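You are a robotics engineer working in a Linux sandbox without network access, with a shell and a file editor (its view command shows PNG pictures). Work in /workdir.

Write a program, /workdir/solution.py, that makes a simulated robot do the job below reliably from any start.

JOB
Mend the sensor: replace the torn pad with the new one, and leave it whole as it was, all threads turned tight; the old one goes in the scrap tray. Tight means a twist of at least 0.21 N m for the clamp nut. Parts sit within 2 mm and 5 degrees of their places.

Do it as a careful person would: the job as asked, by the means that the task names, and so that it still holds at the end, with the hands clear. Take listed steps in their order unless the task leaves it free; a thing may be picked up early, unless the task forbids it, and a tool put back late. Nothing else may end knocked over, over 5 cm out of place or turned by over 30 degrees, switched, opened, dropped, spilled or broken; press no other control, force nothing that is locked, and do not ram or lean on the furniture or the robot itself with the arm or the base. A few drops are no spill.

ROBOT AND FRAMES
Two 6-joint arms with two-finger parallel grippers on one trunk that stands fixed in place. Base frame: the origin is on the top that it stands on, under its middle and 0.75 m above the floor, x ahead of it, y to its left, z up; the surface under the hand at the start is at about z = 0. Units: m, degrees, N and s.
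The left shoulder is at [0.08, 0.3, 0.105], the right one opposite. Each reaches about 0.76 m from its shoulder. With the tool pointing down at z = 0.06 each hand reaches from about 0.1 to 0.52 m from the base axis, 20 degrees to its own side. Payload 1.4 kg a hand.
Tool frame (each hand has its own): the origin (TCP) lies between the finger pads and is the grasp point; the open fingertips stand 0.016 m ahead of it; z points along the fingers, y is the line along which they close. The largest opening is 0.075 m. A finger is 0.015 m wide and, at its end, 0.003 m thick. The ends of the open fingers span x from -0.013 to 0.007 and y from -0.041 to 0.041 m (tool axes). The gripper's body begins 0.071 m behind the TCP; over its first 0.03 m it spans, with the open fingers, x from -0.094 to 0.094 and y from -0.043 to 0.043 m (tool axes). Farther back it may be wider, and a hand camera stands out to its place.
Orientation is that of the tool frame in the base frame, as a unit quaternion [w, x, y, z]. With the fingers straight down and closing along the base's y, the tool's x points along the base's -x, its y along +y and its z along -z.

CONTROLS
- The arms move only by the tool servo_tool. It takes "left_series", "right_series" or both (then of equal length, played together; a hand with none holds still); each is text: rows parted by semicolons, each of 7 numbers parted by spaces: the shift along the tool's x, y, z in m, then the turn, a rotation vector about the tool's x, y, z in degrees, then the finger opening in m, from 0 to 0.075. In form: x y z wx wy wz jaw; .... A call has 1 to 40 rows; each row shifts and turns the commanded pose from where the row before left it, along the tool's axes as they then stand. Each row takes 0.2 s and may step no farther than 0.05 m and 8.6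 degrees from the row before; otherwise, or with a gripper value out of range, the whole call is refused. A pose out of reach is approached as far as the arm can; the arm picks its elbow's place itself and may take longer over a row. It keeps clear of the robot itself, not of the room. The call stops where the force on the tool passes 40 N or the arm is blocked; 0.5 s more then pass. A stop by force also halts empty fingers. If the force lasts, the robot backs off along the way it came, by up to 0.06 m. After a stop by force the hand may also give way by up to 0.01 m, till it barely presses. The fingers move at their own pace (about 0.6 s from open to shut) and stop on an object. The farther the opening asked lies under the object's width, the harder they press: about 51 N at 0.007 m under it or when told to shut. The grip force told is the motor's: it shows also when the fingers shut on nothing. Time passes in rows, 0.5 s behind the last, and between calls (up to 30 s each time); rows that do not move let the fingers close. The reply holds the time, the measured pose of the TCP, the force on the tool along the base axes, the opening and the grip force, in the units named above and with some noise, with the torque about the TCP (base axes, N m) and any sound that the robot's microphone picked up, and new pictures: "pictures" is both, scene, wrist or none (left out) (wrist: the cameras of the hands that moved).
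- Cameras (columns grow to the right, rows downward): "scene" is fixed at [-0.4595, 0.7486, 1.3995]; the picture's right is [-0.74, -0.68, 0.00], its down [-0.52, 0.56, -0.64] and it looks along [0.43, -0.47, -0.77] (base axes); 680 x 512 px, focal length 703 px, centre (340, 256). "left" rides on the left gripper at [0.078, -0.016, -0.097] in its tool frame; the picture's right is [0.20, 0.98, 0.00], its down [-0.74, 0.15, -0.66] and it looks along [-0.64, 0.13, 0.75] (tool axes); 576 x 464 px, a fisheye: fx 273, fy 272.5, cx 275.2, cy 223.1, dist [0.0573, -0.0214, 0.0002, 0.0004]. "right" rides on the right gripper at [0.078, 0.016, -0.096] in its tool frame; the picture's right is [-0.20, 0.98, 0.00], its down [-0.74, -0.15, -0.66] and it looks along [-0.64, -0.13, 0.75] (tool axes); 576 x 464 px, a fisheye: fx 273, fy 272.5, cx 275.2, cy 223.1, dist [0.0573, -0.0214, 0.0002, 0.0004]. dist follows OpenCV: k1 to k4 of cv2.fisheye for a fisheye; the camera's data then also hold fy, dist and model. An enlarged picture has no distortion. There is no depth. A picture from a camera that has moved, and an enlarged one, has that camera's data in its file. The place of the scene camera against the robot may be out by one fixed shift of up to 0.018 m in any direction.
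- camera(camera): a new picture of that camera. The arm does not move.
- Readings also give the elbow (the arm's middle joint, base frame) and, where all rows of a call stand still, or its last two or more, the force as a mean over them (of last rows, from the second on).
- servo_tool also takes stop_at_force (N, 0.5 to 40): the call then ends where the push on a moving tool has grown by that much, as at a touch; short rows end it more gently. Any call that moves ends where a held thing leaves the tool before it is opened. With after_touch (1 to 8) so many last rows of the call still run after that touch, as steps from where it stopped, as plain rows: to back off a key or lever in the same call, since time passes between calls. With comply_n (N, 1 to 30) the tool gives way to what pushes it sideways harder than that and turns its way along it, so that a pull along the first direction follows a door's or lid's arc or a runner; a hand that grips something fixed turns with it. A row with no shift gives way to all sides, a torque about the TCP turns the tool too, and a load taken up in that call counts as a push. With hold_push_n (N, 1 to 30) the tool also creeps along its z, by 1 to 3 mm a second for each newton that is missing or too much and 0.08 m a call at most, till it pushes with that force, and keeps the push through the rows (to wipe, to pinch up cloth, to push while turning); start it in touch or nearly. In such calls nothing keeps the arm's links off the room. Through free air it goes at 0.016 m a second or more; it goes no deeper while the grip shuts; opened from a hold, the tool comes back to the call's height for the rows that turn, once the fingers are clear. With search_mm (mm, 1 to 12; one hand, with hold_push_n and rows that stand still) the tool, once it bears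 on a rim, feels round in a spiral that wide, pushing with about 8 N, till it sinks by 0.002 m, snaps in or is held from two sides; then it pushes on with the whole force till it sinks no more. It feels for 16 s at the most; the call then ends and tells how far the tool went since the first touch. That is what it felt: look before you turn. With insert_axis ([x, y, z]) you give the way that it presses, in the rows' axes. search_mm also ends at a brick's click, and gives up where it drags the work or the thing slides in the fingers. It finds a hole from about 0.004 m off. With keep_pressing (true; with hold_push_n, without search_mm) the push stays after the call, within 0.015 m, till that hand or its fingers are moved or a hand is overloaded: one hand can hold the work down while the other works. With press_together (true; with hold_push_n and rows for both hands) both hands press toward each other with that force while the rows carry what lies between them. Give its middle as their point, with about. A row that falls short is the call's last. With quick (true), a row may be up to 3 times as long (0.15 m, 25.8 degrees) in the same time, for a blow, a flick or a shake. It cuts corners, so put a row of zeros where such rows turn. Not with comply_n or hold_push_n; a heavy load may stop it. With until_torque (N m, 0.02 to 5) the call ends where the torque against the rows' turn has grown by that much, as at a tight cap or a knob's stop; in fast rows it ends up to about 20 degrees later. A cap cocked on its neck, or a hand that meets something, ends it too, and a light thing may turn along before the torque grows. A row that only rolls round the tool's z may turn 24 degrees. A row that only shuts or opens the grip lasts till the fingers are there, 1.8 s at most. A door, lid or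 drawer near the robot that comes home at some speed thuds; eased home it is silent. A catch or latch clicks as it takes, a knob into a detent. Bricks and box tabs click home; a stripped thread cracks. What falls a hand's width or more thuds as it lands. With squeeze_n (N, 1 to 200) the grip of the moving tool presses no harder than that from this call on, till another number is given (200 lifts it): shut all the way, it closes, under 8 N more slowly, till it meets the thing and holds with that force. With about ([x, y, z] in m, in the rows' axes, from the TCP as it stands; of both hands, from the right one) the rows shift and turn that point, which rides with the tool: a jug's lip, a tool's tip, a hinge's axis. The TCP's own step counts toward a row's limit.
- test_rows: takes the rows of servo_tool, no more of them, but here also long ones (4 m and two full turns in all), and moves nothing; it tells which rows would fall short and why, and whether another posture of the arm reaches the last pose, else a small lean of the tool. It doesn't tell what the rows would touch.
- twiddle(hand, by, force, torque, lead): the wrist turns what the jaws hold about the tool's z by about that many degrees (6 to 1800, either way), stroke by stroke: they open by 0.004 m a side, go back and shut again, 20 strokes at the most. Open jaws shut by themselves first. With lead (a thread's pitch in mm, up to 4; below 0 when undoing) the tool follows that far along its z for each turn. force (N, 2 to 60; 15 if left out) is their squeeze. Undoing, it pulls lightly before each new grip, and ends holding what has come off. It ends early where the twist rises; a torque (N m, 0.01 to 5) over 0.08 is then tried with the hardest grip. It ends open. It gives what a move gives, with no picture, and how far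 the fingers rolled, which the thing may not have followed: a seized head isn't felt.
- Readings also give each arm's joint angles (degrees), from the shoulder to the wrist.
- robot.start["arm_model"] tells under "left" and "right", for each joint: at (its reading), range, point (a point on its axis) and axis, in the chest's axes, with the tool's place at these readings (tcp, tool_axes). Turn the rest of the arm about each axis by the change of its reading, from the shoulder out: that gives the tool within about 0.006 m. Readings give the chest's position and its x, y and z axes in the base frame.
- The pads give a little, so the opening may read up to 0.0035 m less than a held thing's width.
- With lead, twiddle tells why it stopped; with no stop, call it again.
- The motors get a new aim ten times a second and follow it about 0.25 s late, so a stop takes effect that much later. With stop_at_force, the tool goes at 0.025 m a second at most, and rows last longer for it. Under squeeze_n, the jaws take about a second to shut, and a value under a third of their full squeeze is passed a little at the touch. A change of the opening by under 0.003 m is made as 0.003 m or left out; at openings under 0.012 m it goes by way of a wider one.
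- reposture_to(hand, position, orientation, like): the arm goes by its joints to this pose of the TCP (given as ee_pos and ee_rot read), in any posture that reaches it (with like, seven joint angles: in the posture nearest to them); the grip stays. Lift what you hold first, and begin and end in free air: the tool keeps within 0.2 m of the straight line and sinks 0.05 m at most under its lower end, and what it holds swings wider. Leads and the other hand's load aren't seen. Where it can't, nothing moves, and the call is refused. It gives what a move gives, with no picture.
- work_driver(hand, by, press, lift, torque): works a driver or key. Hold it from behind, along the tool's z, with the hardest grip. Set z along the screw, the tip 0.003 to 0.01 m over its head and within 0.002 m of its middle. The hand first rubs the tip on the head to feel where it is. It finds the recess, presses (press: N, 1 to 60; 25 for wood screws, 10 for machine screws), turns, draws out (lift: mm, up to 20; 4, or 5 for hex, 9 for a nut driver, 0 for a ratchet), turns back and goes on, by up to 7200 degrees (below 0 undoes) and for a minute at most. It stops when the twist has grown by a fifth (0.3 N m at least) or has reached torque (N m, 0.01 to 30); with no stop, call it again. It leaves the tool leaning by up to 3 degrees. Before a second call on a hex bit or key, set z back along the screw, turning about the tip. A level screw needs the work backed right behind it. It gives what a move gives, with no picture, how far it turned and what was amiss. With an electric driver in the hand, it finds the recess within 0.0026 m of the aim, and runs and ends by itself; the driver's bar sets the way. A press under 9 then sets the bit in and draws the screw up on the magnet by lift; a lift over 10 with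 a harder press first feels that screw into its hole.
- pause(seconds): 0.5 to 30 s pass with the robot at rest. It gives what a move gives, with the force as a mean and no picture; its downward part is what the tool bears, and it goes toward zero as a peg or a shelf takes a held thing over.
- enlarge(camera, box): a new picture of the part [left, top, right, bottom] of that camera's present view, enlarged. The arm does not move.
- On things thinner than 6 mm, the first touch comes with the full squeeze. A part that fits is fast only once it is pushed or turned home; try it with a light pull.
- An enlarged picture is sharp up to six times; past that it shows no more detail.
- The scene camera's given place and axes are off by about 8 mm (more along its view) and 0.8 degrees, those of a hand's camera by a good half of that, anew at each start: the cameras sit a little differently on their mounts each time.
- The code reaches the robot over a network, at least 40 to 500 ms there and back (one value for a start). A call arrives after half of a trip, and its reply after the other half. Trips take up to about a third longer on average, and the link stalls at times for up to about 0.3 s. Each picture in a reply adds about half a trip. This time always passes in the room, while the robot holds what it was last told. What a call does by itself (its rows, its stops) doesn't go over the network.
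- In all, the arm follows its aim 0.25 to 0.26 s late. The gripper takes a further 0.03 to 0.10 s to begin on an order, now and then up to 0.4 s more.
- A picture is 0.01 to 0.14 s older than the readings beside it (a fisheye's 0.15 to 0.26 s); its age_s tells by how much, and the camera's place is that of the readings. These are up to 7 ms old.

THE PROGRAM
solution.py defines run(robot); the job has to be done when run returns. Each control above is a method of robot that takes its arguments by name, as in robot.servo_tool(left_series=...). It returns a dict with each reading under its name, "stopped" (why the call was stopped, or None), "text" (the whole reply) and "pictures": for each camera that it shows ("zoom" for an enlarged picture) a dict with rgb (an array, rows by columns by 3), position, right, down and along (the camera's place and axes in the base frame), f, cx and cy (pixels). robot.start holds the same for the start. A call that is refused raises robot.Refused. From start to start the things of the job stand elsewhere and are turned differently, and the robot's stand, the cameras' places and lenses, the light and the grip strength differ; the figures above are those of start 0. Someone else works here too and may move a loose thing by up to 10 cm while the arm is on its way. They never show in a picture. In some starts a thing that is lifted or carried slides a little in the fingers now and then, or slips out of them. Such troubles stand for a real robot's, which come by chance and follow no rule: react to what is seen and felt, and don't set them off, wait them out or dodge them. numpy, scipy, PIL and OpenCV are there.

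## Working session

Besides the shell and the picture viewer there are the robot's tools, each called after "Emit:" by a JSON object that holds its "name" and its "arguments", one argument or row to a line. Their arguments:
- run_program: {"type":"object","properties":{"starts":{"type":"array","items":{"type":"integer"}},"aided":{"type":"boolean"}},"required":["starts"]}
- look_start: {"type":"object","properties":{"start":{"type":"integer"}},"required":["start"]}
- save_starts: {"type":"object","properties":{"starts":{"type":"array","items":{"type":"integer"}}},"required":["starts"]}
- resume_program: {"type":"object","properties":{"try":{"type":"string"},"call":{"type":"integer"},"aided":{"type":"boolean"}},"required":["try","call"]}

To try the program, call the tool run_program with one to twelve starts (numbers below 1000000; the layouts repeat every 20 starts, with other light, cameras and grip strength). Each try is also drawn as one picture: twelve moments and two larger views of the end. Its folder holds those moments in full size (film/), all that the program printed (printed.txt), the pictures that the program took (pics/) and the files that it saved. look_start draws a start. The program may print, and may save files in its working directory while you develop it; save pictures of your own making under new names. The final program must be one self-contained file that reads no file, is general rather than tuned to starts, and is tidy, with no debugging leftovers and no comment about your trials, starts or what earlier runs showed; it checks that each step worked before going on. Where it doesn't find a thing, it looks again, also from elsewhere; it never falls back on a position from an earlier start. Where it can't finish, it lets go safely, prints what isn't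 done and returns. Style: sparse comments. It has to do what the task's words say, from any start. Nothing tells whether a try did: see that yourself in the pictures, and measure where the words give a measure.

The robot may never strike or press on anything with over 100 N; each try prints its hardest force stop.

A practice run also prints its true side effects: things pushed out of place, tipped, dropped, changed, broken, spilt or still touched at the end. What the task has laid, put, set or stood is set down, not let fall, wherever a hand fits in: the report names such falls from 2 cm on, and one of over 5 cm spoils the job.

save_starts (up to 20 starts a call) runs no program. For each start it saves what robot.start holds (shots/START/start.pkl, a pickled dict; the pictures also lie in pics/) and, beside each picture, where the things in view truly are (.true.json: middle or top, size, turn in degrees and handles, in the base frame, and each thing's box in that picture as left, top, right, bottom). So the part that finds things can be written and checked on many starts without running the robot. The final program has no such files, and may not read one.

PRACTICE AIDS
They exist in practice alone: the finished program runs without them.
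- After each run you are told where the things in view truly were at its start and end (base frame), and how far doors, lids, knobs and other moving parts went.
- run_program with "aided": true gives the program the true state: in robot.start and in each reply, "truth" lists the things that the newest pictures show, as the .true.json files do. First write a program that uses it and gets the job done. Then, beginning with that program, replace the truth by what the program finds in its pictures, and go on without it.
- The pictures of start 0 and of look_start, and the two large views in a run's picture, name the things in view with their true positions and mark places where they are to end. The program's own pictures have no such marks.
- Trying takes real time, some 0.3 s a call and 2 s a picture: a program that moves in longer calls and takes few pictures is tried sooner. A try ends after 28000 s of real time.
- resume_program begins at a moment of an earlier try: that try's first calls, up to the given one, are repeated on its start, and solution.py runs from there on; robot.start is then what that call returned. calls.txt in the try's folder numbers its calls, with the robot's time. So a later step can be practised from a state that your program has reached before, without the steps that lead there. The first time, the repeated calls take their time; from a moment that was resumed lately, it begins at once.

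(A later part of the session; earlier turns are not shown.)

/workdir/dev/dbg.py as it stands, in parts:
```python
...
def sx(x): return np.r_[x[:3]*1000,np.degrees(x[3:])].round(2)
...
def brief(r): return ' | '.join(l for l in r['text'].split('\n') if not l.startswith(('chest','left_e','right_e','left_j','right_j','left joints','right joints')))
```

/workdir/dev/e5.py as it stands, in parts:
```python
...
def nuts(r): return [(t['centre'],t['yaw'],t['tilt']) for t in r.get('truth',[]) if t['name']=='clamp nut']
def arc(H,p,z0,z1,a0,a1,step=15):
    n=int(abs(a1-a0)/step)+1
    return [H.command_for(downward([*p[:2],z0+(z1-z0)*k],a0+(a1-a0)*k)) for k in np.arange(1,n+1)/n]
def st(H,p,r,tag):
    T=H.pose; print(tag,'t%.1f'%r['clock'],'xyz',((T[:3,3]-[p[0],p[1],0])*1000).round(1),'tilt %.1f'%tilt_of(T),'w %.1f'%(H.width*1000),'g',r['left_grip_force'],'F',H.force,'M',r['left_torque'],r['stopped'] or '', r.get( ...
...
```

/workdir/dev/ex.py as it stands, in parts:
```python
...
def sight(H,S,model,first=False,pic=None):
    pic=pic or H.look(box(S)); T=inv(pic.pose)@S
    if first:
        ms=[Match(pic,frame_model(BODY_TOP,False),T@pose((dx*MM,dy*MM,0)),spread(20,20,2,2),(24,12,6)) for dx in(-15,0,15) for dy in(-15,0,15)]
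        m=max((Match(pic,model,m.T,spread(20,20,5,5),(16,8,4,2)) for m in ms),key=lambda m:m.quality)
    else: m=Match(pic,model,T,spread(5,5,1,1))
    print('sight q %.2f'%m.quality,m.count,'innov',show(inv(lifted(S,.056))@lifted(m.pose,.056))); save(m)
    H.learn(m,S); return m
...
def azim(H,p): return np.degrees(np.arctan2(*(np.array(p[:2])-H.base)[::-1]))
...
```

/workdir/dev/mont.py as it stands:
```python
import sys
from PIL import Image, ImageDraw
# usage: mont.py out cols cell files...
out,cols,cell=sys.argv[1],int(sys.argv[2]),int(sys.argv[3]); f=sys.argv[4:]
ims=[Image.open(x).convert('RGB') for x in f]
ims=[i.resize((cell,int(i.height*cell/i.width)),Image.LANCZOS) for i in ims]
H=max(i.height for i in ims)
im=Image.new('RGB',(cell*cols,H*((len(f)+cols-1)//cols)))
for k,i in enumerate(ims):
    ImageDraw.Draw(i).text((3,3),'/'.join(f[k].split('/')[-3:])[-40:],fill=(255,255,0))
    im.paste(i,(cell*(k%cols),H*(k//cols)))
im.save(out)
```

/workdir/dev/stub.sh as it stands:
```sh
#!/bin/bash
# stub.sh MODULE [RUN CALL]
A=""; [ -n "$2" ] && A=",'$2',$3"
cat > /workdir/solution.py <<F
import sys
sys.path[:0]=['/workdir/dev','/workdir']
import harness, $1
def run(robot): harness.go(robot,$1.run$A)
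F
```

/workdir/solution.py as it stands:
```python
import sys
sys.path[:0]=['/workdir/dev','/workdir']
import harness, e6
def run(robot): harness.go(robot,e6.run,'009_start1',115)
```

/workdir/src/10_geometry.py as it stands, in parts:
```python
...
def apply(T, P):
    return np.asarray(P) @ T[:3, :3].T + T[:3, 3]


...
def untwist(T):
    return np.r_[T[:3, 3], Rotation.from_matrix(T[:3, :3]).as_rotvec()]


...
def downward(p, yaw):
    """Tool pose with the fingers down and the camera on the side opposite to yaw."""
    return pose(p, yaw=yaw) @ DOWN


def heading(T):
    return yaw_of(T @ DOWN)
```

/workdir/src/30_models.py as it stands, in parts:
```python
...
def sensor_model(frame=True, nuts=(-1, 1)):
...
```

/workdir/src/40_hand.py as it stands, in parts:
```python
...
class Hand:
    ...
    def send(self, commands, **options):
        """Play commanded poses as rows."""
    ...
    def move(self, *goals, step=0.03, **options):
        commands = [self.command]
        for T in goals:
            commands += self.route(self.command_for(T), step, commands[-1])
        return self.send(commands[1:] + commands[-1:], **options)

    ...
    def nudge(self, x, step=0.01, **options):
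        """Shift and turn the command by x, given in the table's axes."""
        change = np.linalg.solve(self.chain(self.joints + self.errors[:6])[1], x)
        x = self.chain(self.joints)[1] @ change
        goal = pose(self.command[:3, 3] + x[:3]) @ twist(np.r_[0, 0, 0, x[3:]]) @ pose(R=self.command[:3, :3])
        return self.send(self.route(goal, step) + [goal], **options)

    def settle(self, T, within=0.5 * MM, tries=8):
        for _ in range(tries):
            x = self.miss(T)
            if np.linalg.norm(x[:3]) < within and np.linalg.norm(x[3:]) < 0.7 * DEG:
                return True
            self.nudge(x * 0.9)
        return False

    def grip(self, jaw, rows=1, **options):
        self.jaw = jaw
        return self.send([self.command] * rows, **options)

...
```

Emit:
{"name": "resume_program", "arguments": {
  "try": "009_start1",
  "call": 115,
  "aided": true
}}

```text
start 1: the program ran to its end; ended at 337 s after 74 calls; force stops 0; side effects: ts nut0 is still touched; picture: runs/010_start1/film.png
truly, at the start (base frame, m): touch sensor middle [0.265, 0.044, 0.032], turned -73.0 degrees; pad middle [0.337, 0.244, 0.017], turned 40.0 degrees; clamp frame middle [0.265, 0.044, 0.052], turned -73.0 degrees; clamp nut middle [0.252, 0.087, 0.063], turned -73.0 degrees; clamp nut middle [0.279, 0.0, 0.063], turned -73.0 degrees; torn pad middle [0.265, 0.044, 0.052], turned -73.0 degrees; scrap top [0.369, -0.233, 0.004], turned -106.0 degrees; kitting board middle [0.373, 0.248, 0.004], turned -90.0 degrees; scrap tray middle [0.369, -0.233, 0.013], turned -106.0 degrees; small white box middle [0.531, 0.401, 0.034], turned -90.0 degrees; leaflet middle [0.565, 0.089, 0.133], turned -91.0 degrees; violet test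 lamp middle [0.486, -0.536, 0.042], turned 142.0 degrees; test lamp switch middle [0.467, -0.561, 0.03], turned to 7.0 degrees (shut -7.0, open 7.0); tracker power switch middle [0.495, -0.7, 0.051], turned to -7.0 degrees (shut -7.0, open 7.0); mailer box lid middle [0.79, -0.097, 0.075], turned to -0.0 degrees (shut 0.0, open 125.0)
truly, at the end (base frame, m): touch sensor middle [0.267, 0.046, 0.032], turned -74.0 degrees; pad middle [0.337, 0.244, 0.017], turned 40.0 degrees; clamp frame middle [0.267, 0.046, 0.052], turned -74.0 degrees; clamp nut middle [0.254, 0.09, 0.063], turned 6.0 degrees; clamp nut middle [0.28, 0.001, 0.063], turned -74.0 degrees; torn pad middle [0.267, 0.045, 0.052], turned -74.0 degrees; scrap top [0.369, -0.233, 0.004], turned -106.0 degrees; scrap tray middle [0.369, -0.233, 0.013], turned -106.0 degrees; kitting board middle [0.373, 0.248, 0.004], turned -90.0 degrees; violet test lamp middle [0.486, -0.536, 0.042], turned 142.0 degrees; test lamp switch middle [0.467, -0.561, 0.03], turned to 7.0 degrees (shut -7.0, open 7.0); leaflet middle [0.565, 0.089, 0.133], turned -91.0 degrees; small white box middle [0.531, 0.401, 0.034], turned -90.0 degrees; tracker power switch middle [0.495, -0.7, 0.051], turned to -7.0 degrees (shut -7.0, open 7.0); mailer box lid middle [0.79, -0.097, 0.075], turned to -0.0 degrees (shut 0.0, open 125.0)
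truly, parts that move: test lamp switch turns from -7 (shut) to 7 (open) degrees: 7 at the start, 7 to 7 on the way, 7 at the end; tracker power switch turns from -7 (shut) to 7 (open) degrees: -7 at the start, -7 to -7 on the way, -7 at the end; mailer box lid turns from 0 (shut) to 125 (open) degrees: -0 at the start, -0 to -0 on the way, -0 at the end
[ WARN:0@205.928] global loadsave.cpp:1063 imwrite_ Unsupported depth image for selected encoder is fallbacked to CV_8U.
```

```bash
cd /workdir; sed -n '/=====/,$p' runs/010_start1/out.txt | cut -c1-200; ls runs/010_start1; python3 dev/mont.py dev/z.png 3 576 runs/010_start1/stud.png runs/010_start1/held.png runs/010_start1/d009.jpg
```

```text
=====
sight q 0.83 290 innov [-0.66 -1.82  0.26 -0.19  0.08 -1.23]
sight q 0.86 252 innov [ 1.96  3.34 -0.29  0.19 -0.14  0.95]
nut in hand 0.3472222222222222 [ 0.86  0.03 23.43 -0.07  0.16 -0.  ]
sight q 0.88 267 innov [-0.82 -0.36 -0.72 -0.09  0.19 -0.41]
True [ 0.09 -0.13  0.39  0.07 -0.08 -0.21] 128
down 0 t195.6 xyz [ 0.8  1.  90.8] tilt 0.1 w 26.6 g 20.9 F [ 2.9 -2.6  0.3] M [-0.05, 0.07, -0.02]  
   nut z 67.4 [([0.254, 0.089, 0.075], 18.0, 1), ([0.28, 0.001, 0.063], -74.0, 0)]
down 1 t196.6 xyz [ 1.1  1.2 89.7] tilt 0.0 w 26.6 g 20.9 F [ 1.5 -1.2 -0.1] M [-0.04, 0.05, -0.02]  
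   nut z 66.3 [([0.254, 0.09, 0.074], 18.0, 1), ([0.28, 0.001, 0.063], -74.0, 0)]
down 2 t197.5 xyz [ 1.   1.1 89.5] tilt 0.2 w 26.6 g 20.6 F [ 3.2 -3.   0.8] M [0.0, 0.02, -0.04]  
   nut z 66.1 [([0.255, 0.09, 0.074], 18.0, 1), ([0.28, 0.001, 0.063], -74.0, 0)]
down 3 t198.5 xyz [ 0.8  1.4 88.8] tilt 0.2 w 26.6 g 21.3 F [ 2.9 -2.8  1.2] M [-0.03, 0.05, -0.04]  
   nut z 65.3 [([0.255, 0.09, 0.073], 18.0, 1), ([0.28, 0.001, 0.063], -74.0, 0)]
down 4 t199.5 xyz [ 0.5  1.7 87.4] tilt 0.2 w 26.6 g 20.8 F [ 4.  -2.2  1.5] M [0.02, 0.03, 0.01]  
   nut z 63.9 [([0.254, 0.09, 0.072], 18.0, 1), ([0.28, 0.001, 0.063], -74.0, 0)]
down 5 t200.5 xyz [ 0.5  1.3 86.3] tilt 0.1 w 26.6 g 20.7 F [ 3.6 -1.6  0.2] M [-0.03, 0.08, -0.03]  
   nut z 62.8 [([0.254, 0.09, 0.071], 19.0, 1), ([0.28, 0.001, 0.063], -74.0, 0)]
down 6 t201.5 xyz [ 0.3  1.1 85.4] tilt 0.1 w 26.6 g 20.8 F [ 2.  -1.4  0.1] M [-0.03, 0.06, -0.04]  
   nut z 62.0 [([0.254, 0.09, 0.07], 19.0, 1), ([0.28, 0.001, 0.063], -74.0, 0)]
down 7 t202.4 xyz [ 0.3  1.1 84.9] tilt 0.1 w 26.6 g 20.5 F [ 1.9 -2.3  1.2] M [0.0, 0.04, -0.02]  
   nut z 61.4 [([0.254, 0.089, 0.069], 19.0, 0), ([0.28, 0.001, 0.063], -74.0, 0)]
down 8 t203.4 xyz [ 0.3  1.  84.9] tilt 0.1 w 26.6 g 19.9 F [ 2.5 -1.2  4.8] M [-0.01, 0.01, -0.06]  
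   nut z 61.4 [([0.254, 0.089, 0.069], 19.0, 0), ([0.28, 0.001, 0.063], -74.0, 0)]
down 9 t204.4 xyz [ 0.3  0.9 84.6] tilt 0.1 w 26.6 g 20.3 F [ 0.6 -0.1  4. ] M [-0.01, 0.04, -0.02]  
   nut z 61.1 [([0.254, 0.089, 0.069], 19.0, 0), ([0.28, 0.001, 0.063], -74.0, 0)]
down 10 t205.4 xyz [ 0.3  0.9 84.5] tilt 0.1 w 26.6 g 20.5 F [ 2.1 -0.5  8.8] M [0.03, 0.01, 0.01]  
   nut z 61.0 [([0.254, 0.089, 0.069], 19.0, 0), ([0.28, 0.001, 0.063], -74.0, 0)]
down 11 t206.3 xyz [ 0.3  0.8 84.1] tilt 0.1 w 26.6 g 20.4 F [ 2.3 -1.1 12.2] M [0.02, -0.01, -0.03]  
   nut z 60.6 [([0.254, 0.089, 0.069], 19.0, 0), ([0.28, 0.001, 0.063], -74.0, 0)]
140
  turn t211.7 xyz [ 0.7 -0.6 84.7] tilt 0.6 w 26.6 g 20.6 F [ 2.1 -2.5  2.4] M [-0.1, -0.18, 0.05]  
    [([0.254, 0.089, 0.069], -149.0, 0), ([0.28, 0.001, 0.063], -74.0, 0)] 141
  back t216.3 xyz [-4.   3.1 82.1] tilt 0.9 w 45.6 g 0.1 F [ 3.5 -2.1  0.4] M [0.04, 0.02, -0.02]  
    [([0.254, 0.089, 0.069], -149.0, 0), ([0.28, 0.001, 0.063], -74.0, 0)]
1 close t217.4 xyz [-1.6 -0.1 82.1] tilt 0.5 w 27.2 g 26.3 F [ 0.3 -0.8  0.3] M [-0.02, 0.01, -0.04]  
  turn t221.8 xyz [ 1.6  0.8 82.8] tilt 0.9 w 27.0 g 26.1 F [ 3.5 -1.7  0. ] M [-0.14, -0.15, 0.0]  
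    [([0.254, 0.09, 0.068], 43.0, 0), ([0.28, 0.001, 0.063], -74.0, 0)] 145
  back t226.4 xyz [-4.2  2.  82.2] tilt 0.8 w 46.1 g 0.0 F [ 2.5 -3.5  0.3] M [0.03, 0.01, -0.03]  
    [([0.254, 0.09, 0.068], 41.0, 0), ([0.28, 0.001, 0.063], -74.0, 0)]
2 close t227.7 xyz [-2.1 -0.9 82.3] tilt 0.4 w 27.2 g 21.9 F [ 0.1 -1.3  0.1] M [-0.02, 0.01, -0.02]  
  turn t232.2 xyz [ 2.2  1.4 82.4] tilt 1.2 w 27.0 g 21.4 F [ 2.9 -2.5  1. ] M [-0.07, -0.23, 0.07]  
    [([0.254, 0.09, 0.068], -124.0, 0), ([0.28, 0.001, 0.063], -74.0, 0)] 149
  back t236.9 xyz [-4.   1.4 81.1] tilt 0.9 w 46.1 g 0.0 F [ 3.3 -2.9  1.3] M [0.05, -0.03, -0.01]  
    [([0.254, 0.09, 0.068], -125.0, 0), ([0.28, 0.001, 0.063], -74.0, 0)]
3 close t238.1 xyz [-2.7 -0.9 81.4] tilt 0.5 w 26.9 g 21.1 F [ 0.8 -0.5 -0.7] M [0.0, 0.0, -0.07]  
  turn t243.3 xyz [ 2.3  1.8 81.6] tilt 1.3 w 26.7 g 20.8 F [ 3.3 -1.4  0.5] M [-0.1, -0.27, 0.05]  
    [([0.254, 0.09, 0.067], 67.0, 0), ([0.28, 0.001, 0.063], -74.0, 0)] 153
  back t248.0 xyz [-3.7  1.8 81.1] tilt 0.8 w 45.8 g 0.0 F [ 2.7 -3.4  0.7] M [0.04, -0.04, -0.03]  
    [([0.254, 0.09, 0.067], 65.0, 0), ([0.28, 0.001, 0.063], -74.0, 0)]
4 close t249.2 xyz [-1.9 -0.5 80.9] tilt 0.4 w 27.2 g 26.7 F [-3.1  2.6 -0.8] M [-0.02, 0.05, -0.09]  
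  turn t253.6 xyz [ 1.6  0.7 81.6] tilt 1.1 w 27.2 g 26.0 F [ 3.8 -1.2 -0.5] M [-0.09, -0.23, 0.03]  
    [([0.254, 0.09, 0.067], -102.0, 0), ([0.28, 0.001, 0.063], -74.0, 0)] 157
  back t258.5 xyz [-2.4 -0.1 80.8] tilt 0.7 w 46.1 g 0.1 F [ 2.8 -3.1  1.4] M [0.07, 0.05, -0.02]  
    [([0.254, 0.09, 0.067], -103.0, 0), ([0.28, 0.001, 0.063], -74.0, 0)]
5 close t259.7 xyz [-2.1 -0.8 80.7] tilt 0.4 w 26.7 g 21.9 F [-2.3  0.3 -0.3] M [-0.02, -0.04, -0.05]  
  turn t263.7 xyz [ 2.1  1.6 81.2] tilt 1.4 w 26.7 g 21.8 F [ 3.  -1.8  0.3] M [-0.1, -0.28, 0.06]  
    [([0.254, 0.09, 0.066], 92.0, 0), ([0.28, 0.001, 0.063], -74.0, 0)] 161
  back t268.3 xyz [-3.4  0.5 79.6] tilt 0.8 w 45.6 g 0.1 F [ 2.4 -2.3  0.8] M [0.02, 0.04, -0.04]  
    [([0.254, 0.09, 0.066], 91.0, 0), ([0.28, 0.001, 0.063], -74.0, 0)]
6 close t269.6 xyz [-2.4 -1.1 79.8] tilt 0.7 w 27.2 g 27.1 F [ 3.5 -3.   0.3] M [0.06, 0.12, -0.05]  
  turn t273.8 xyz [ 2.3  1.1 80.8] tilt 1.4 w 27.0 g 26.3 F [ 4.2 -1.9  0.2] M [-0.09, -0.23, 0.03]  
    [([0.254, 0.09, 0.066], -78.0, 0), ([0.28, 0.001, 0.063], -74.0, 0)] 165
  back t278.4 xyz [-4.6 -0.2 80.8] tilt 0.7 w 46.1 g 0.0 F [ 2.8 -1.8  0.9] M [0.05, 0.02, -0.01]  
    [([0.254, 0.09, 0.066], -79.0, 0), ([0.28, 0.001, 0.063], -74.0, 0)]
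7 close t279.6 xyz [-4.  -2.1 80.5] tilt 0.6 w 27.2 g 27.1 F [-4.1  3.1  0.2] M [-0.04, 0.1, -0.04]  
  turn t284.0 xyz [ 2.7  2.  80.5] tilt 1.8 w 27.0 g 26.0 F [ 3.5 -0.6  0.1] M [-0.07, -0.26, 0.02]  
    [([0.254, 0.09, 0.065], 117.0, 0), ([0.28, 0.001, 0.063], -74.0, 0)] 169
  back t288.6 xyz [-3.9  0.4 78.7] tilt 0.8 w 46.1 g 0.1 F [ 2.2 -2.8  0.9] M [0.04, 0.01, 0.01]  
    [([0.254, 0.09, 0.065], 116.0, 0), ([0.28, 0.001, 0.063], -74.0, 0)]
8 close t289.9 xyz [-2.8 -1.1 79. ] tilt 0.6 w 26.9 g 20.7 F [ 4.  -3.1 -0.6] M [0.05, 0.08, -0.02]  
  turn t294.3 xyz [ 2.5  1.5 79.6] tilt 1.7 w 26.7 g 20.2 F [ 3.8 -0.3  0.1] M [-0.11, -0.3, 0.06]  
    [([0.254, 0.09, 0.065], -53.0, 0), ([0.28, 0.001, 0.063], -74.0, 0)] 173
  back t298.9 xyz [-3.7 -0.1 78.2] tilt 0.8 w 45.8 g 0.1 F [ 3.  -3.3  1.1] M [0.02, 0.05, 0.0]  
    [([0.254, 0.09, 0.065], -55.0, 0), ([0.28, 0.001, 0.063], -74.0, 0)]
9 close t300.1 xyz [-3.4 -1.8 78.1] tilt 0.9 w 27.3 g 26.8 F [ 0.7 -0.1  0.1] M [-0.13, -0.02, -0.01]  
  turn t304.5 xyz [ 2.6  1.6 79. ] tilt 1.8 w 27.2 g 27.2 F [ 3.5 -1.  -0.2] M [-0.13, -0.27, 0.05]  
    [([0.254, 0.09, 0.064], 139.0, 0), ([0.28, 0.001, 0.063], -74.0, 0)] 177
  back t309.1 xyz [-4.3 -0.1 77.4] tilt 0.9 w 46.2 g 0.0 F [ 3.5 -1.6  1. ] M [0.05, -0.02, -0.01]  
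    [([0.254, 0.09, 0.064], 137.0, 0), ([0.28, 0.001, 0.063], -74.0, 0)]
10 close t310.3 xyz [-3.1 -1.4 77.7] tilt 0.6 w 26.7 g 21.5 F [ 3.2 -5.   1.7] M [0.12, 0.02, 0.01]  
  turn t314.3 xyz [ 2.8  2.1 78.8] tilt 2.1 w 26.7 g 22.1 F [ 4.1 -0.4 -0.2] M [-0.07, -0.34, 0.02]  
    [([0.254, 0.09, 0.064], -27.0, 0), ([0.28, 0.001, 0.063], -74.0, 0)] 181
  back t319.0 xyz [-5.2 -0.8 77.5] tilt 1.2 w 45.6 g 0.0 F [ 2.9 -2.3  1.3] M [-0.05, 0.02, -0.07]  
    [([0.254, 0.09, 0.064], -29.0, 0), ([0.28, 0.001, 0.063], -74.0, 0)]
11 close t320.0 xyz [-4.1 -2.2 77.4] tilt 1.0 w 27.2 g 27.7 F [ 3.3 -1.7  1. ] M [-0.08, -0.03, -0.02]  
  turn t325.2 xyz [ 3.2  2.5 78.7] tilt 2.2 w 27.2 g 26.8 F [ 4.4 -1.1  0.4] M [-0.12, -0.28, 0.03]  
    [([0.254, 0.09, 0.063], 164.0, 0), ([0.28, 0.001, 0.063], -74.0, 0)] 185
  back t329.8 xyz [-6.7 -1.2 77.8] tilt 1.2 w 46.1 g 0.0 F [ 2.7 -1.6 -0.1] M [-0.01, 0.01, -0.03]  
    [([0.254, 0.09, 0.063], 162.0, 0), ([0.28, 0.001, 0.063], -74.0, 0)]
12 close t331.1 xyz [-5.  -2.8 77.4] tilt 1.0 w 27.2 g 26.4 F [-2.5  1.2 -0.4] M [-0.21, -0.18, -0.02]  
  turn t336.6 xyz [ 4.4  3.6 78.2] tilt 3.1 w 26.6 g 23.9 F [1.7 2.3 0.6] M [0.13, 0.2, -0.2] stopped in row 15 (left hand): the torque grew by the amount asked; the commanded pose is now the measured
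    [([0.254, 0.09, 0.063], 6.0, 0), ([0.28, 0.001, 0.063], -74.0, 0)] 189
real 204 s
calls.txt
d001.jpg
d002.jpg
d003.jpg
d004.jpg
d005.jpg
d006.jpg
d007.jpg
d008.jpg
d009.jpg
d010.jpg
film
film.png
held.png
log.pkl
out.txt
pics
printed.txt
solution.py
stud.png
```

View /workdir/dev/z.png

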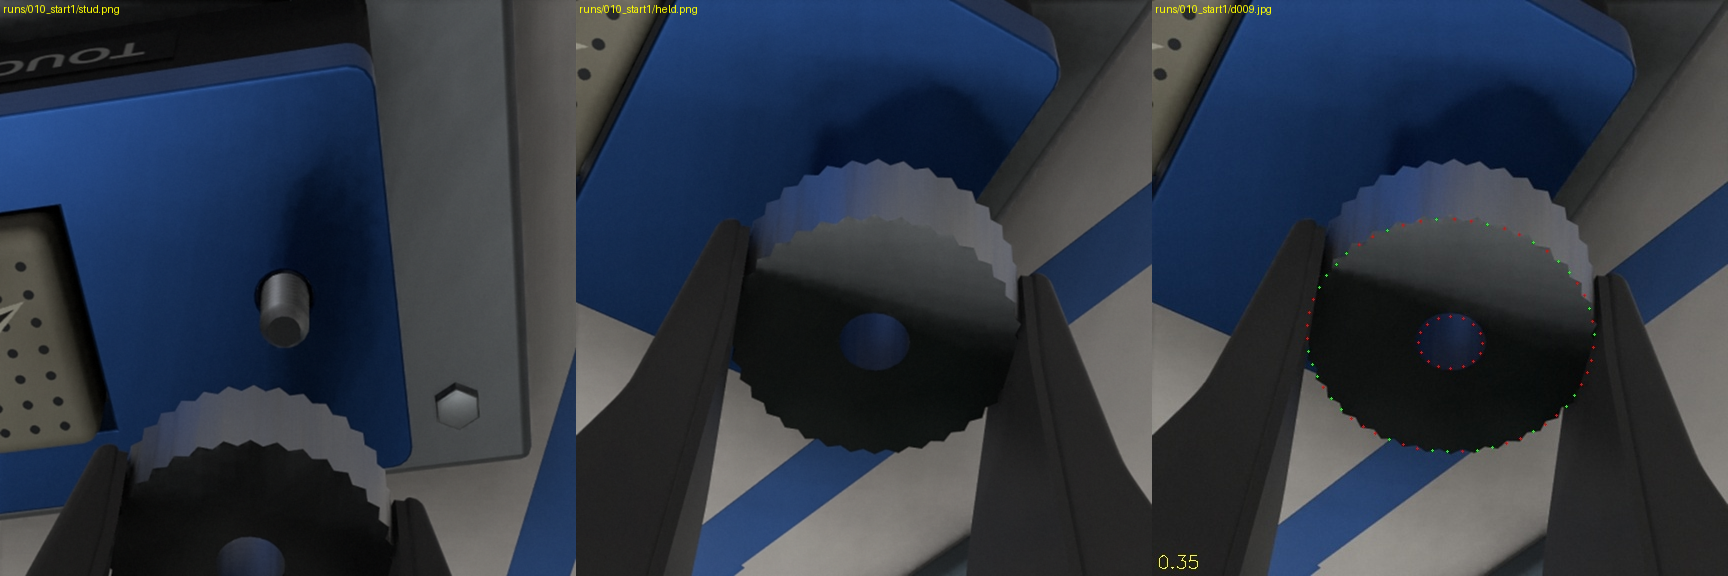

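```bash
cd /workdir; cat > dev/e7.py <<'E'
from ex import *
import e6
from e5 import nuts,arc,st
def sens(r): return [(t['centre'],t['yaw']) for t in r.get('truth',[]) if t['name']=='touch sensor']
def run(robot):
    H,S=e6.run(robot); print('#####')
    p=apply(S,[-STUD_X*MM,0,0]); az=azim(H,p); M=sensor_model()
    H.grip(.046); z=.0785
    H.move(downward([*p[:2],z+.02],az+40)); sight(H,S,M)
    def free(tag,step,**kw):
        for k in range(3):
            for a in(40,-85+40):
                b=-85+40 if a==40 else 40
                r=H.send(arc(H,p,z+.02,z+.02,az+a,az+b,step),**(kw if a==40 else {'quick':step>8.5})); print(tag,k,b,'t%.1f'%r['clock'],sx(np.r_[H.read[:3,3]-H.command[:3,3],untwist(H.read@inv(H.command))[3:]]),r['stopped'] or '')
    free('plain8',8); free('quick12',12,quick=True); free('quick22',22,quick=True); free('torque8',8,until_torque=.2); print(r'' ); free('torque12',12,quick=True,until_torque=.2)
    H.command=H.read
    G=downward([*p[:2],z],az+40); H.move(G); sight(H,S,M); H.settle(G); print(robot.n)
    r=H.grip(0.0,pictures='wrist'); st(H,p,r,'shut'); print(nuts(r),sens(r))
    for k in range(24):
        r=H.nudge(np.r_[0,0,0,0,0,-(3 if k<14 else 6)*DEG],pictures='wrist'); st(H,p,r,'%d head %.1f cmd %.1f'%(k,heading(H.read),heading(H.command))); print('     ',nuts(r)[0],sens(r),[ (k,v) for k,v in r.items() if 'sound' in k or 'hear' in k])
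    print(brief(r))
E
dev/stub.sh e7 010_start1 189; head -3 runs/010_start1/calls.txt; tail -2 runs/010_start1/calls.txt
```

```text
1 1.7 s servo_tool
2 1.8 s enlarge
3 4.5 s servo_tool
188 331.1 s servo_tool
189 336.6 s servo_tool
```

Emit:
{"name": "resume_program", "arguments": {
  "try": "010_start1",
  "call": 189,
  "aided": true
}}

```text
start 1: the program ran to its end; ended at 451 s after 63 calls; force stops 0; side effects: ts nut0 is still touched; picture: runs/011_start1/film.png
truly, at the start (base frame, m): touch sensor middle [0.265, 0.044, 0.032], turned -73.0 degrees; pad middle [0.337, 0.244, 0.017], turned 40.0 degrees; clamp frame middle [0.265, 0.044, 0.052], turned -73.0 degrees; clamp nut middle [0.252, 0.087, 0.063], turned -73.0 degrees; clamp nut middle [0.279, 0.0, 0.063], turned -73.0 degrees; torn pad middle [0.265, 0.044, 0.052], turned -73.0 degrees; scrap top [0.369, -0.233, 0.004], turned -106.0 degrees; kitting board middle [0.373, 0.248, 0.004], turned -90.0 degrees; scrap tray middle [0.369, -0.233, 0.013], turned -106.0 degrees; small white box middle [0.531, 0.401, 0.034], turned -90.0 degrees; leaflet middle [0.565, 0.089, 0.133], turned -91.0 degrees; violet test lamp middle [0.486, -0.536, 0.042], turned 142.0 degrees; test lamp switch middle [0.467, -0.561, 0.03], turned to 7.0 degrees (shut -7.0, open 7.0); tracker power switch middle [0.495, -0.7, 0.051], turned to -7.0 degrees (shut -7.0, open 7.0); mailer box lid middle [0.79, -0.097, 0.075], turned to -0.0 degrees (shut 0.0, open 125.0)
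truly, at the end (base frame, m): touch sensor middle [0.267, 0.046, 0.032], turned -74.0 degrees; pad middle [0.337, 0.244, 0.017], turned 40.0 degrees; clamp frame middle [0.267, 0.046, 0.051], turned -74.0 degrees; clamp nut middle [0.254, 0.09, 0.063], turned -26.0 degrees; clamp nut middle [0.279, 0.001, 0.063], turned -74.0 degrees; torn pad middle [0.267, 0.045, 0.052], turned -74.0 degrees; scrap top [0.369, -0.233, 0.004], turned -106.0 degrees; scrap tray middle [0.369, -0.233, 0.013], turned -106.0 degrees; kitting board middle [0.373, 0.248, 0.004], turned -90.0 degrees; violet test lamp middle [0.486, -0.536, 0.042], turned 142.0 degrees; test lamp switch middle [0.467, -0.561, 0.03], turned to 7.0 degrees (shut -7.0, open 7.0); leaflet middle [0.565, 0.089, 0.133], turned -91.0 degrees; small white box middle [0.531, 0.401, 0.034], turned -90.0 degrees; tracker power switch middle [0.495, -0.7, 0.051], turned to -7.0 degrees (shut -7.0, open 7.0); mailer box lid middle [0.79, -0.097, 0.075], turned to -0.0 degrees (shut 0.0, open 125.0)
truly, parts that move: test lamp switch turns from -7 (shut) to 7 (open) degrees: 7 at the start, 7 to 7 on the way, 7 at the end; tracker power switch turns from -7 (shut) to 7 (open) degrees: -7 at the start, -7 to -7 on the way, -7 at the end; mailer box lid turns from 0 (shut) to 125 (open) degrees: -0 at the start, -0 to -0 on the way, -0 at the end
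[ WARN:0@185.522] global loadsave.cpp:1063 imwrite_ Unsupported depth image for selected encoder is fallbacked to CV_8U.
```

```bash
cd /workdir; sed -n '/#####/,$p' runs/011_start1/out.txt | cut -c1-200
```

```text
#####
sight q 0.97 354 innov [-1.25 -0.69  1.19 -0.54 -0.1   0.19]
plain8 0 -45 t354.3 [-1.3   1.31  0.17  0.04 -0.15  3.71] 
plain8 0 40 t357.2 [ 0.5   0.68  0.27 -0.08  0.1   0.24] 
plain8 1 -45 t360.0 [-1.2   2.11  0.27  0.05  0.01  3.71] 
plain8 1 40 t362.8 [-0.6   3.28  0.17 -0.07  0.1   0.35] 
plain8 2 -45 t365.7 [-1.1   1.01 -0.43  0.2   0.02  2.98] 
plain8 2 40 t368.5 [ 0.5   2.88 -0.53  0.05  0.21  0.24] 
quick12 0 -45 t370.8 [-1.    1.81 -0.03  0.05  0.02  3.39] 
quick12 0 40 t373.0 [ 0.4   1.68  0.17 -0.1  -0.01 -0.22] 
quick12 1 -45 t375.2 [ 0.3   1.51 -0.73  0.13  0.1   3.47] 
quick12 1 40 t377.4 [ 1.3   1.68 -0.33 -0.09  0.11 -0.34] 
quick12 2 -45 t379.6 [0. 0. 0. 0. 0. 0.] 
quick12 2 40 t381.8 [0. 0. 0. 0. 0. 0.] 
quick22 0 -45 t383.2 [0. 0. 0. 0. 0. 0.] 
quick22 0 40 t384.6 [0. 0. 0. 0. 0. 0.] 
quick22 1 -45 t386.0 [0. 0. 0. 0. 0. 0.] 
quick22 1 40 t387.4 [0. 0. 0. 0. 0. 0.] 
quick22 2 -45 t388.8 [0. 0. 0. 0. 0. 0.] 
quick22 2 40 t390.2 [0. 0. 0. 0. 0. 0.] 
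torque8 0 -45 t393.1 [0. 0. 0. 0. 0. 0.] 
torque8 0 40 t395.9 [ 0.1   0.88  1.37 -0.28 -0.18 -2.99] 
torque8 1 -45 t398.7 [-0.4   0.01  0.27  0.08 -0.01  0.55] 
torque8 1 40 t401.6 [ 2.   -0.22  0.87 -0.28 -0.18 -2.99] 
torque8 2 -45 t404.4 [-1.2   1.21  0.27 -0.08 -0.01  0.56] 
torque8 2 40 t407.2 [ 2.4   0.38  0.47 -0.28 -0.18 -2.99] 

torque12 0 -45 t409.4 [-1.6   0.31  0.47 -0.07 -0.02  1.2 ] 
torque12 0 40 t411.6 [ 1.6   1.08  0.57 -0.29 -0.17 -3.57] 
torque12 1 -45 t413.8 [-0.7   0.41  0.87 -0.07 -0.02  1.2 ] 
torque12 1 40 t416.0 [ 1.7  -0.22  0.67 -0.28 -0.18 -3.22] 
torque12 2 -45 t418.2 [-0.4  -0.19  0.47  0.   -0.1   1.04] 
torque12 2 40 t420.4 [ 1.3   0.88 -0.13 -0.27  0.05 -3.44] 
sight q 0.94 327 innov [-0.25  0.42 -1.19 -0.03  0.12 -0.33]
227
shut t426.0 xyz [ 0.4  0.4 78.3] tilt 0.1 w 26.3 g 58.4 F [-5.3  3.6 -0.2] M [-0.3, -0.15, 0.07]  
[([0.254, 0.09, 0.063], 7.0, 0), ([0.28, 0.001, 0.063], -74.0, 0)] [([0.267, 0.046, 0.032], -74.0)]
0 head -12.1 cmd -12.1 t427.1 xyz [-0.2 -0.5 78.3] tilt 0.2 w 26.3 g 57.7 F [-5.5  3.3  0. ] M [-0.06, -0.18, 0.25]  
      ([0.254, 0.09, 0.063], 5.0, 0) [([0.267, 0.046, 0.032], -74.0)] []
1 head -14.6 cmd -15.1 t428.1 xyz [-0.2 -0.4 78.4] tilt 0.0 w 26.3 g 57.9 F [-1.7  1.5  0. ] M [0.19, 0.14, 0.28]  
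      ([0.254, 0.09, 0.063], 3.0, 0) [([0.267, 0.046, 0.032], -74.0)] []
2 head -17.5 cmd -18.1 t429.1 xyz [-0.3 -0.5 78.4] tilt 0.2 w 26.3 g 58.1 F [-5.2  4.1  0. ] M [0.0, -0.04, 0.33]  
      ([0.254, 0.09, 0.063], 0.0, 0) [([0.267, 0.046, 0.032], -74.0)] []
3 head -20.1 cmd -21.2 t430.1 xyz [-0.3 -0.5 78.5] tilt 0.2 w 26.3 g 58.0 F [-4.   4.1  0.4] M [-0.04, -0.05, 0.39]  
      ([0.254, 0.09, 0.063], -2.0, 0) [([0.267, 0.046, 0.032], -74.0)] []
4 head -22.6 cmd -24.2 t431.2 xyz [-0.1 -0.5 78.5] tilt 0.2 w 26.3 g 57.5 F [-3.9  3.6 -0.6] M [0.31, -0.06, 0.46]  
      ([0.254, 0.09, 0.063], -5.0, 0) [([0.267, 0.046, 0.032], -74.0)] []
5 head -25.7 cmd -27.2 t432.2 xyz [-0.3 -0.6 78.5] tilt 0.3 w 26.3 g 58.2 F [-3.7  4.4  0.2] M [-0.05, 0.02, 0.54]  
      ([0.254, 0.09, 0.063], -8.0, 0) [([0.267, 0.046, 0.032], -74.0)] []
6 head -28.4 cmd -30.2 t433.2 xyz [-0.4 -0.6 78.6] tilt 0.0 w 26.3 g 58.4 F [ 2.2 -1.1  4.4] M [-0.1, 0.07, 0.57]  
      ([0.254, 0.09, 0.063], -10.0, 0) [([0.267, 0.046, 0.032], -74.0)] []
7 head -31.2 cmd -33.2 t434.3 xyz [-0.5 -0.5 78.4] tilt 0.1 w 26.3 g 57.9 F [-2.1  4.8  0.3] M [-0.11, 0.09, 0.62]  
      ([0.254, 0.09, 0.063], -12.0, 0) [([0.267, 0.046, 0.032], -74.0)] []
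8 head -33.9 cmd -36.2 t435.3 xyz [-0.6 -0.5 78.6] tilt 0.3 w 26.3 g 57.6 F [-2.3  5.5  0.5] M [-0.19, 0.13, 0.71]  
      ([0.254, 0.09, 0.063], -15.0, 0) [([0.267, 0.046, 0.032], -74.0)] []
9 head -36.7 cmd -39.2 t436.3 xyz [-0.7 -0.4 78.4] tilt 0.5 w 26.5 g 58.1 F [-0.8  4.5  0.4] M [-0.29, 0.16, 0.7]  
      ([0.254, 0.09, 0.063], -17.0, 0) [([0.267, 0.046, 0.032], -74.0)] []
10 head -38.9 cmd -42.2 t437.4 xyz [-0.7 -0.3 78.5] tilt 0.5 w 26.5 g 58.3 F [-0.2  1.6  0.7] M [-0.04, -0.03, 0.75]  
      ([0.254, 0.09, 0.063], -18.0, 0) [([0.267, 0.046, 0.032], -74.0)] []
11 head -41.6 cmd -45.2 t438.4 xyz [-0.8 -0.2 78.5] tilt 0.3 w 26.5 g 58.7 F [0.7 0.2 1.7] M [-0.05, -0.09, 0.83]  
      ([0.254, 0.09, 0.063], -20.0, 0) [([0.267, 0.046, 0.032], -74.0)] []
12 head -44.6 cmd -48.2 t439.4 xyz [-1.1 -0.1 78.5] tilt 0.6 w 26.5 g 57.7 F [ 2.5 -0.3  2. ] M [-0.12, -0.07, 0.84]  
      ([0.254, 0.09, 0.063], -22.0, 0) [([0.267, 0.046, 0.032], -74.0)] []
13 head -48.3 cmd -51.2 t440.4 xyz [-0.9  0.1 78.8] tilt 0.7 w 26.6 g 58.2 F [-0.6  2.6  0.7] M [-0.1, 0.1, 0.72]  
      ([0.254, 0.09, 0.063], -23.0, 0) [([0.267, 0.046, 0.032], -74.0)] []
14 head -55.0 cmd -57.2 t441.4 xyz [-0.9  0.2 78.7] tilt 0.7 w 26.9 g 58.1 F [ 5.1 -2.2  4.2] M [-0.12, 0.1, 0.6]  
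      ([0.254, 0.09, 0.063], -24.0, 0) [([0.267, 0.046, 0.032], -74.0)] []
15 head -62.3 cmd -63.2 t442.5 xyz [-0.5  0.2 78.5] tilt 0.8 w 26.7 g 58.2 F [ 3.8 -3.4  4.1] M [-0.07, 0.05, 0.39]  
      ([0.254, 0.09, 0.063], -24.0, 0) [([0.267, 0.046, 0.032], -74.0)] []
16 head -68.4 cmd -69.2 t443.5 xyz [ 0.3 -0.5 78.5] tilt 0.5 w 26.3 g 58.1 F [ 0.5 -1.   2.6] M [-0.03, 0.01, 0.32]  
      ([0.254, 0.09, 0.063], -24.0, 0) [([0.267, 0.046, 0.032], -74.0)] []
17 head -73.0 cmd -75.2 t444.5 xyz [ 0.4 -1.1 78.7] tilt 0.8 w 26.0 g 58.3 F [ 2.  -5.1  4.5] M [-0.02, 0.09, 0.67]  
      ([0.254, 0.09, 0.063], -24.0, 0) [([0.267, 0.046, 0.032], -74.0)] []
18 head -77.4 cmd -81.2 t445.6 xyz [ 0.2 -1.1 78.7] tilt 0.9 w 26.5 g 58.2 F [ 5.2 -2.8  4.2] M [-0.15, 0.18, 0.88]  
      ([0.254, 0.09, 0.063], -25.0, 0) [([0.267, 0.046, 0.032], -74.0)] []
19 head -84.6 cmd -87.2 t446.6 xyz [ 0.3 -0.2 78.5] tilt 0.6 w 26.7 g 57.9 F [ 3.  -4.1  2.8] M [-0.05, -0.11, 0.68]  
      ([0.254, 0.09, 0.063], -25.0, 0) [([0.267, 0.046, 0.032], -74.0)] []
20 head -91.8 cmd -93.2 t447.6 xyz [ 0.4  0.5 78.4] tilt 0.5 w 26.7 g 58.1 F [ 2.6 -3.2  2.7] M [0.01, -0.03, 0.49]  
      ([0.254, 0.09, 0.063], -25.0, 0) [([0.267, 0.046, 0.032], -74.0)] []
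21 head -98.9 cmd -99.2 t448.6 xyz [ 0.5 -0.3 78.4] tilt 0.5 w 26.5 g 58.1 F [-0.8  1.7  0.3] M [-0.11, -0.05, 0.27]  
      ([0.254, 0.09, 0.063], -25.0, 0) [([0.267, 0.046, 0.032], -74.0)] []
22 head -103.4 cmd -105.2 t449.6 xyz [ 0.5 -0.7 78.3] tilt 0.6 w 26.0 g 58.1 F [ 2.1 -5.6  3.2] M [0.01, -0.05, 0.51]  
      ([0.254, 0.09, 0.063], -26.0, 0) [([0.267, 0.046, 0.032], -74.0)] []
23 head -107.8 cmd -111.2 t450.6 xyz [-0.  -0.7 78.3] tilt 0.9 w 26.3 g 58.3 F [ 3.8 -3.7  1.7] M [-0.07, 0.07, 0.86]  
      ([0.254, 0.09, 0.063], -26.0, 0) [([0.267, 0.046, 0.032], -74.0)] []
clock: 450.6 | left_contact_force: [3.8, -3.7, 1.7] | left_torque: [-0.07, 0.07, 0.86] | left_width: 0.0263 | left_grip_force: 58.3 | right_contact_force: [-0.9, 0.5, -0.6] | right_torque: [0.04, 0.0,
real 117 s
```

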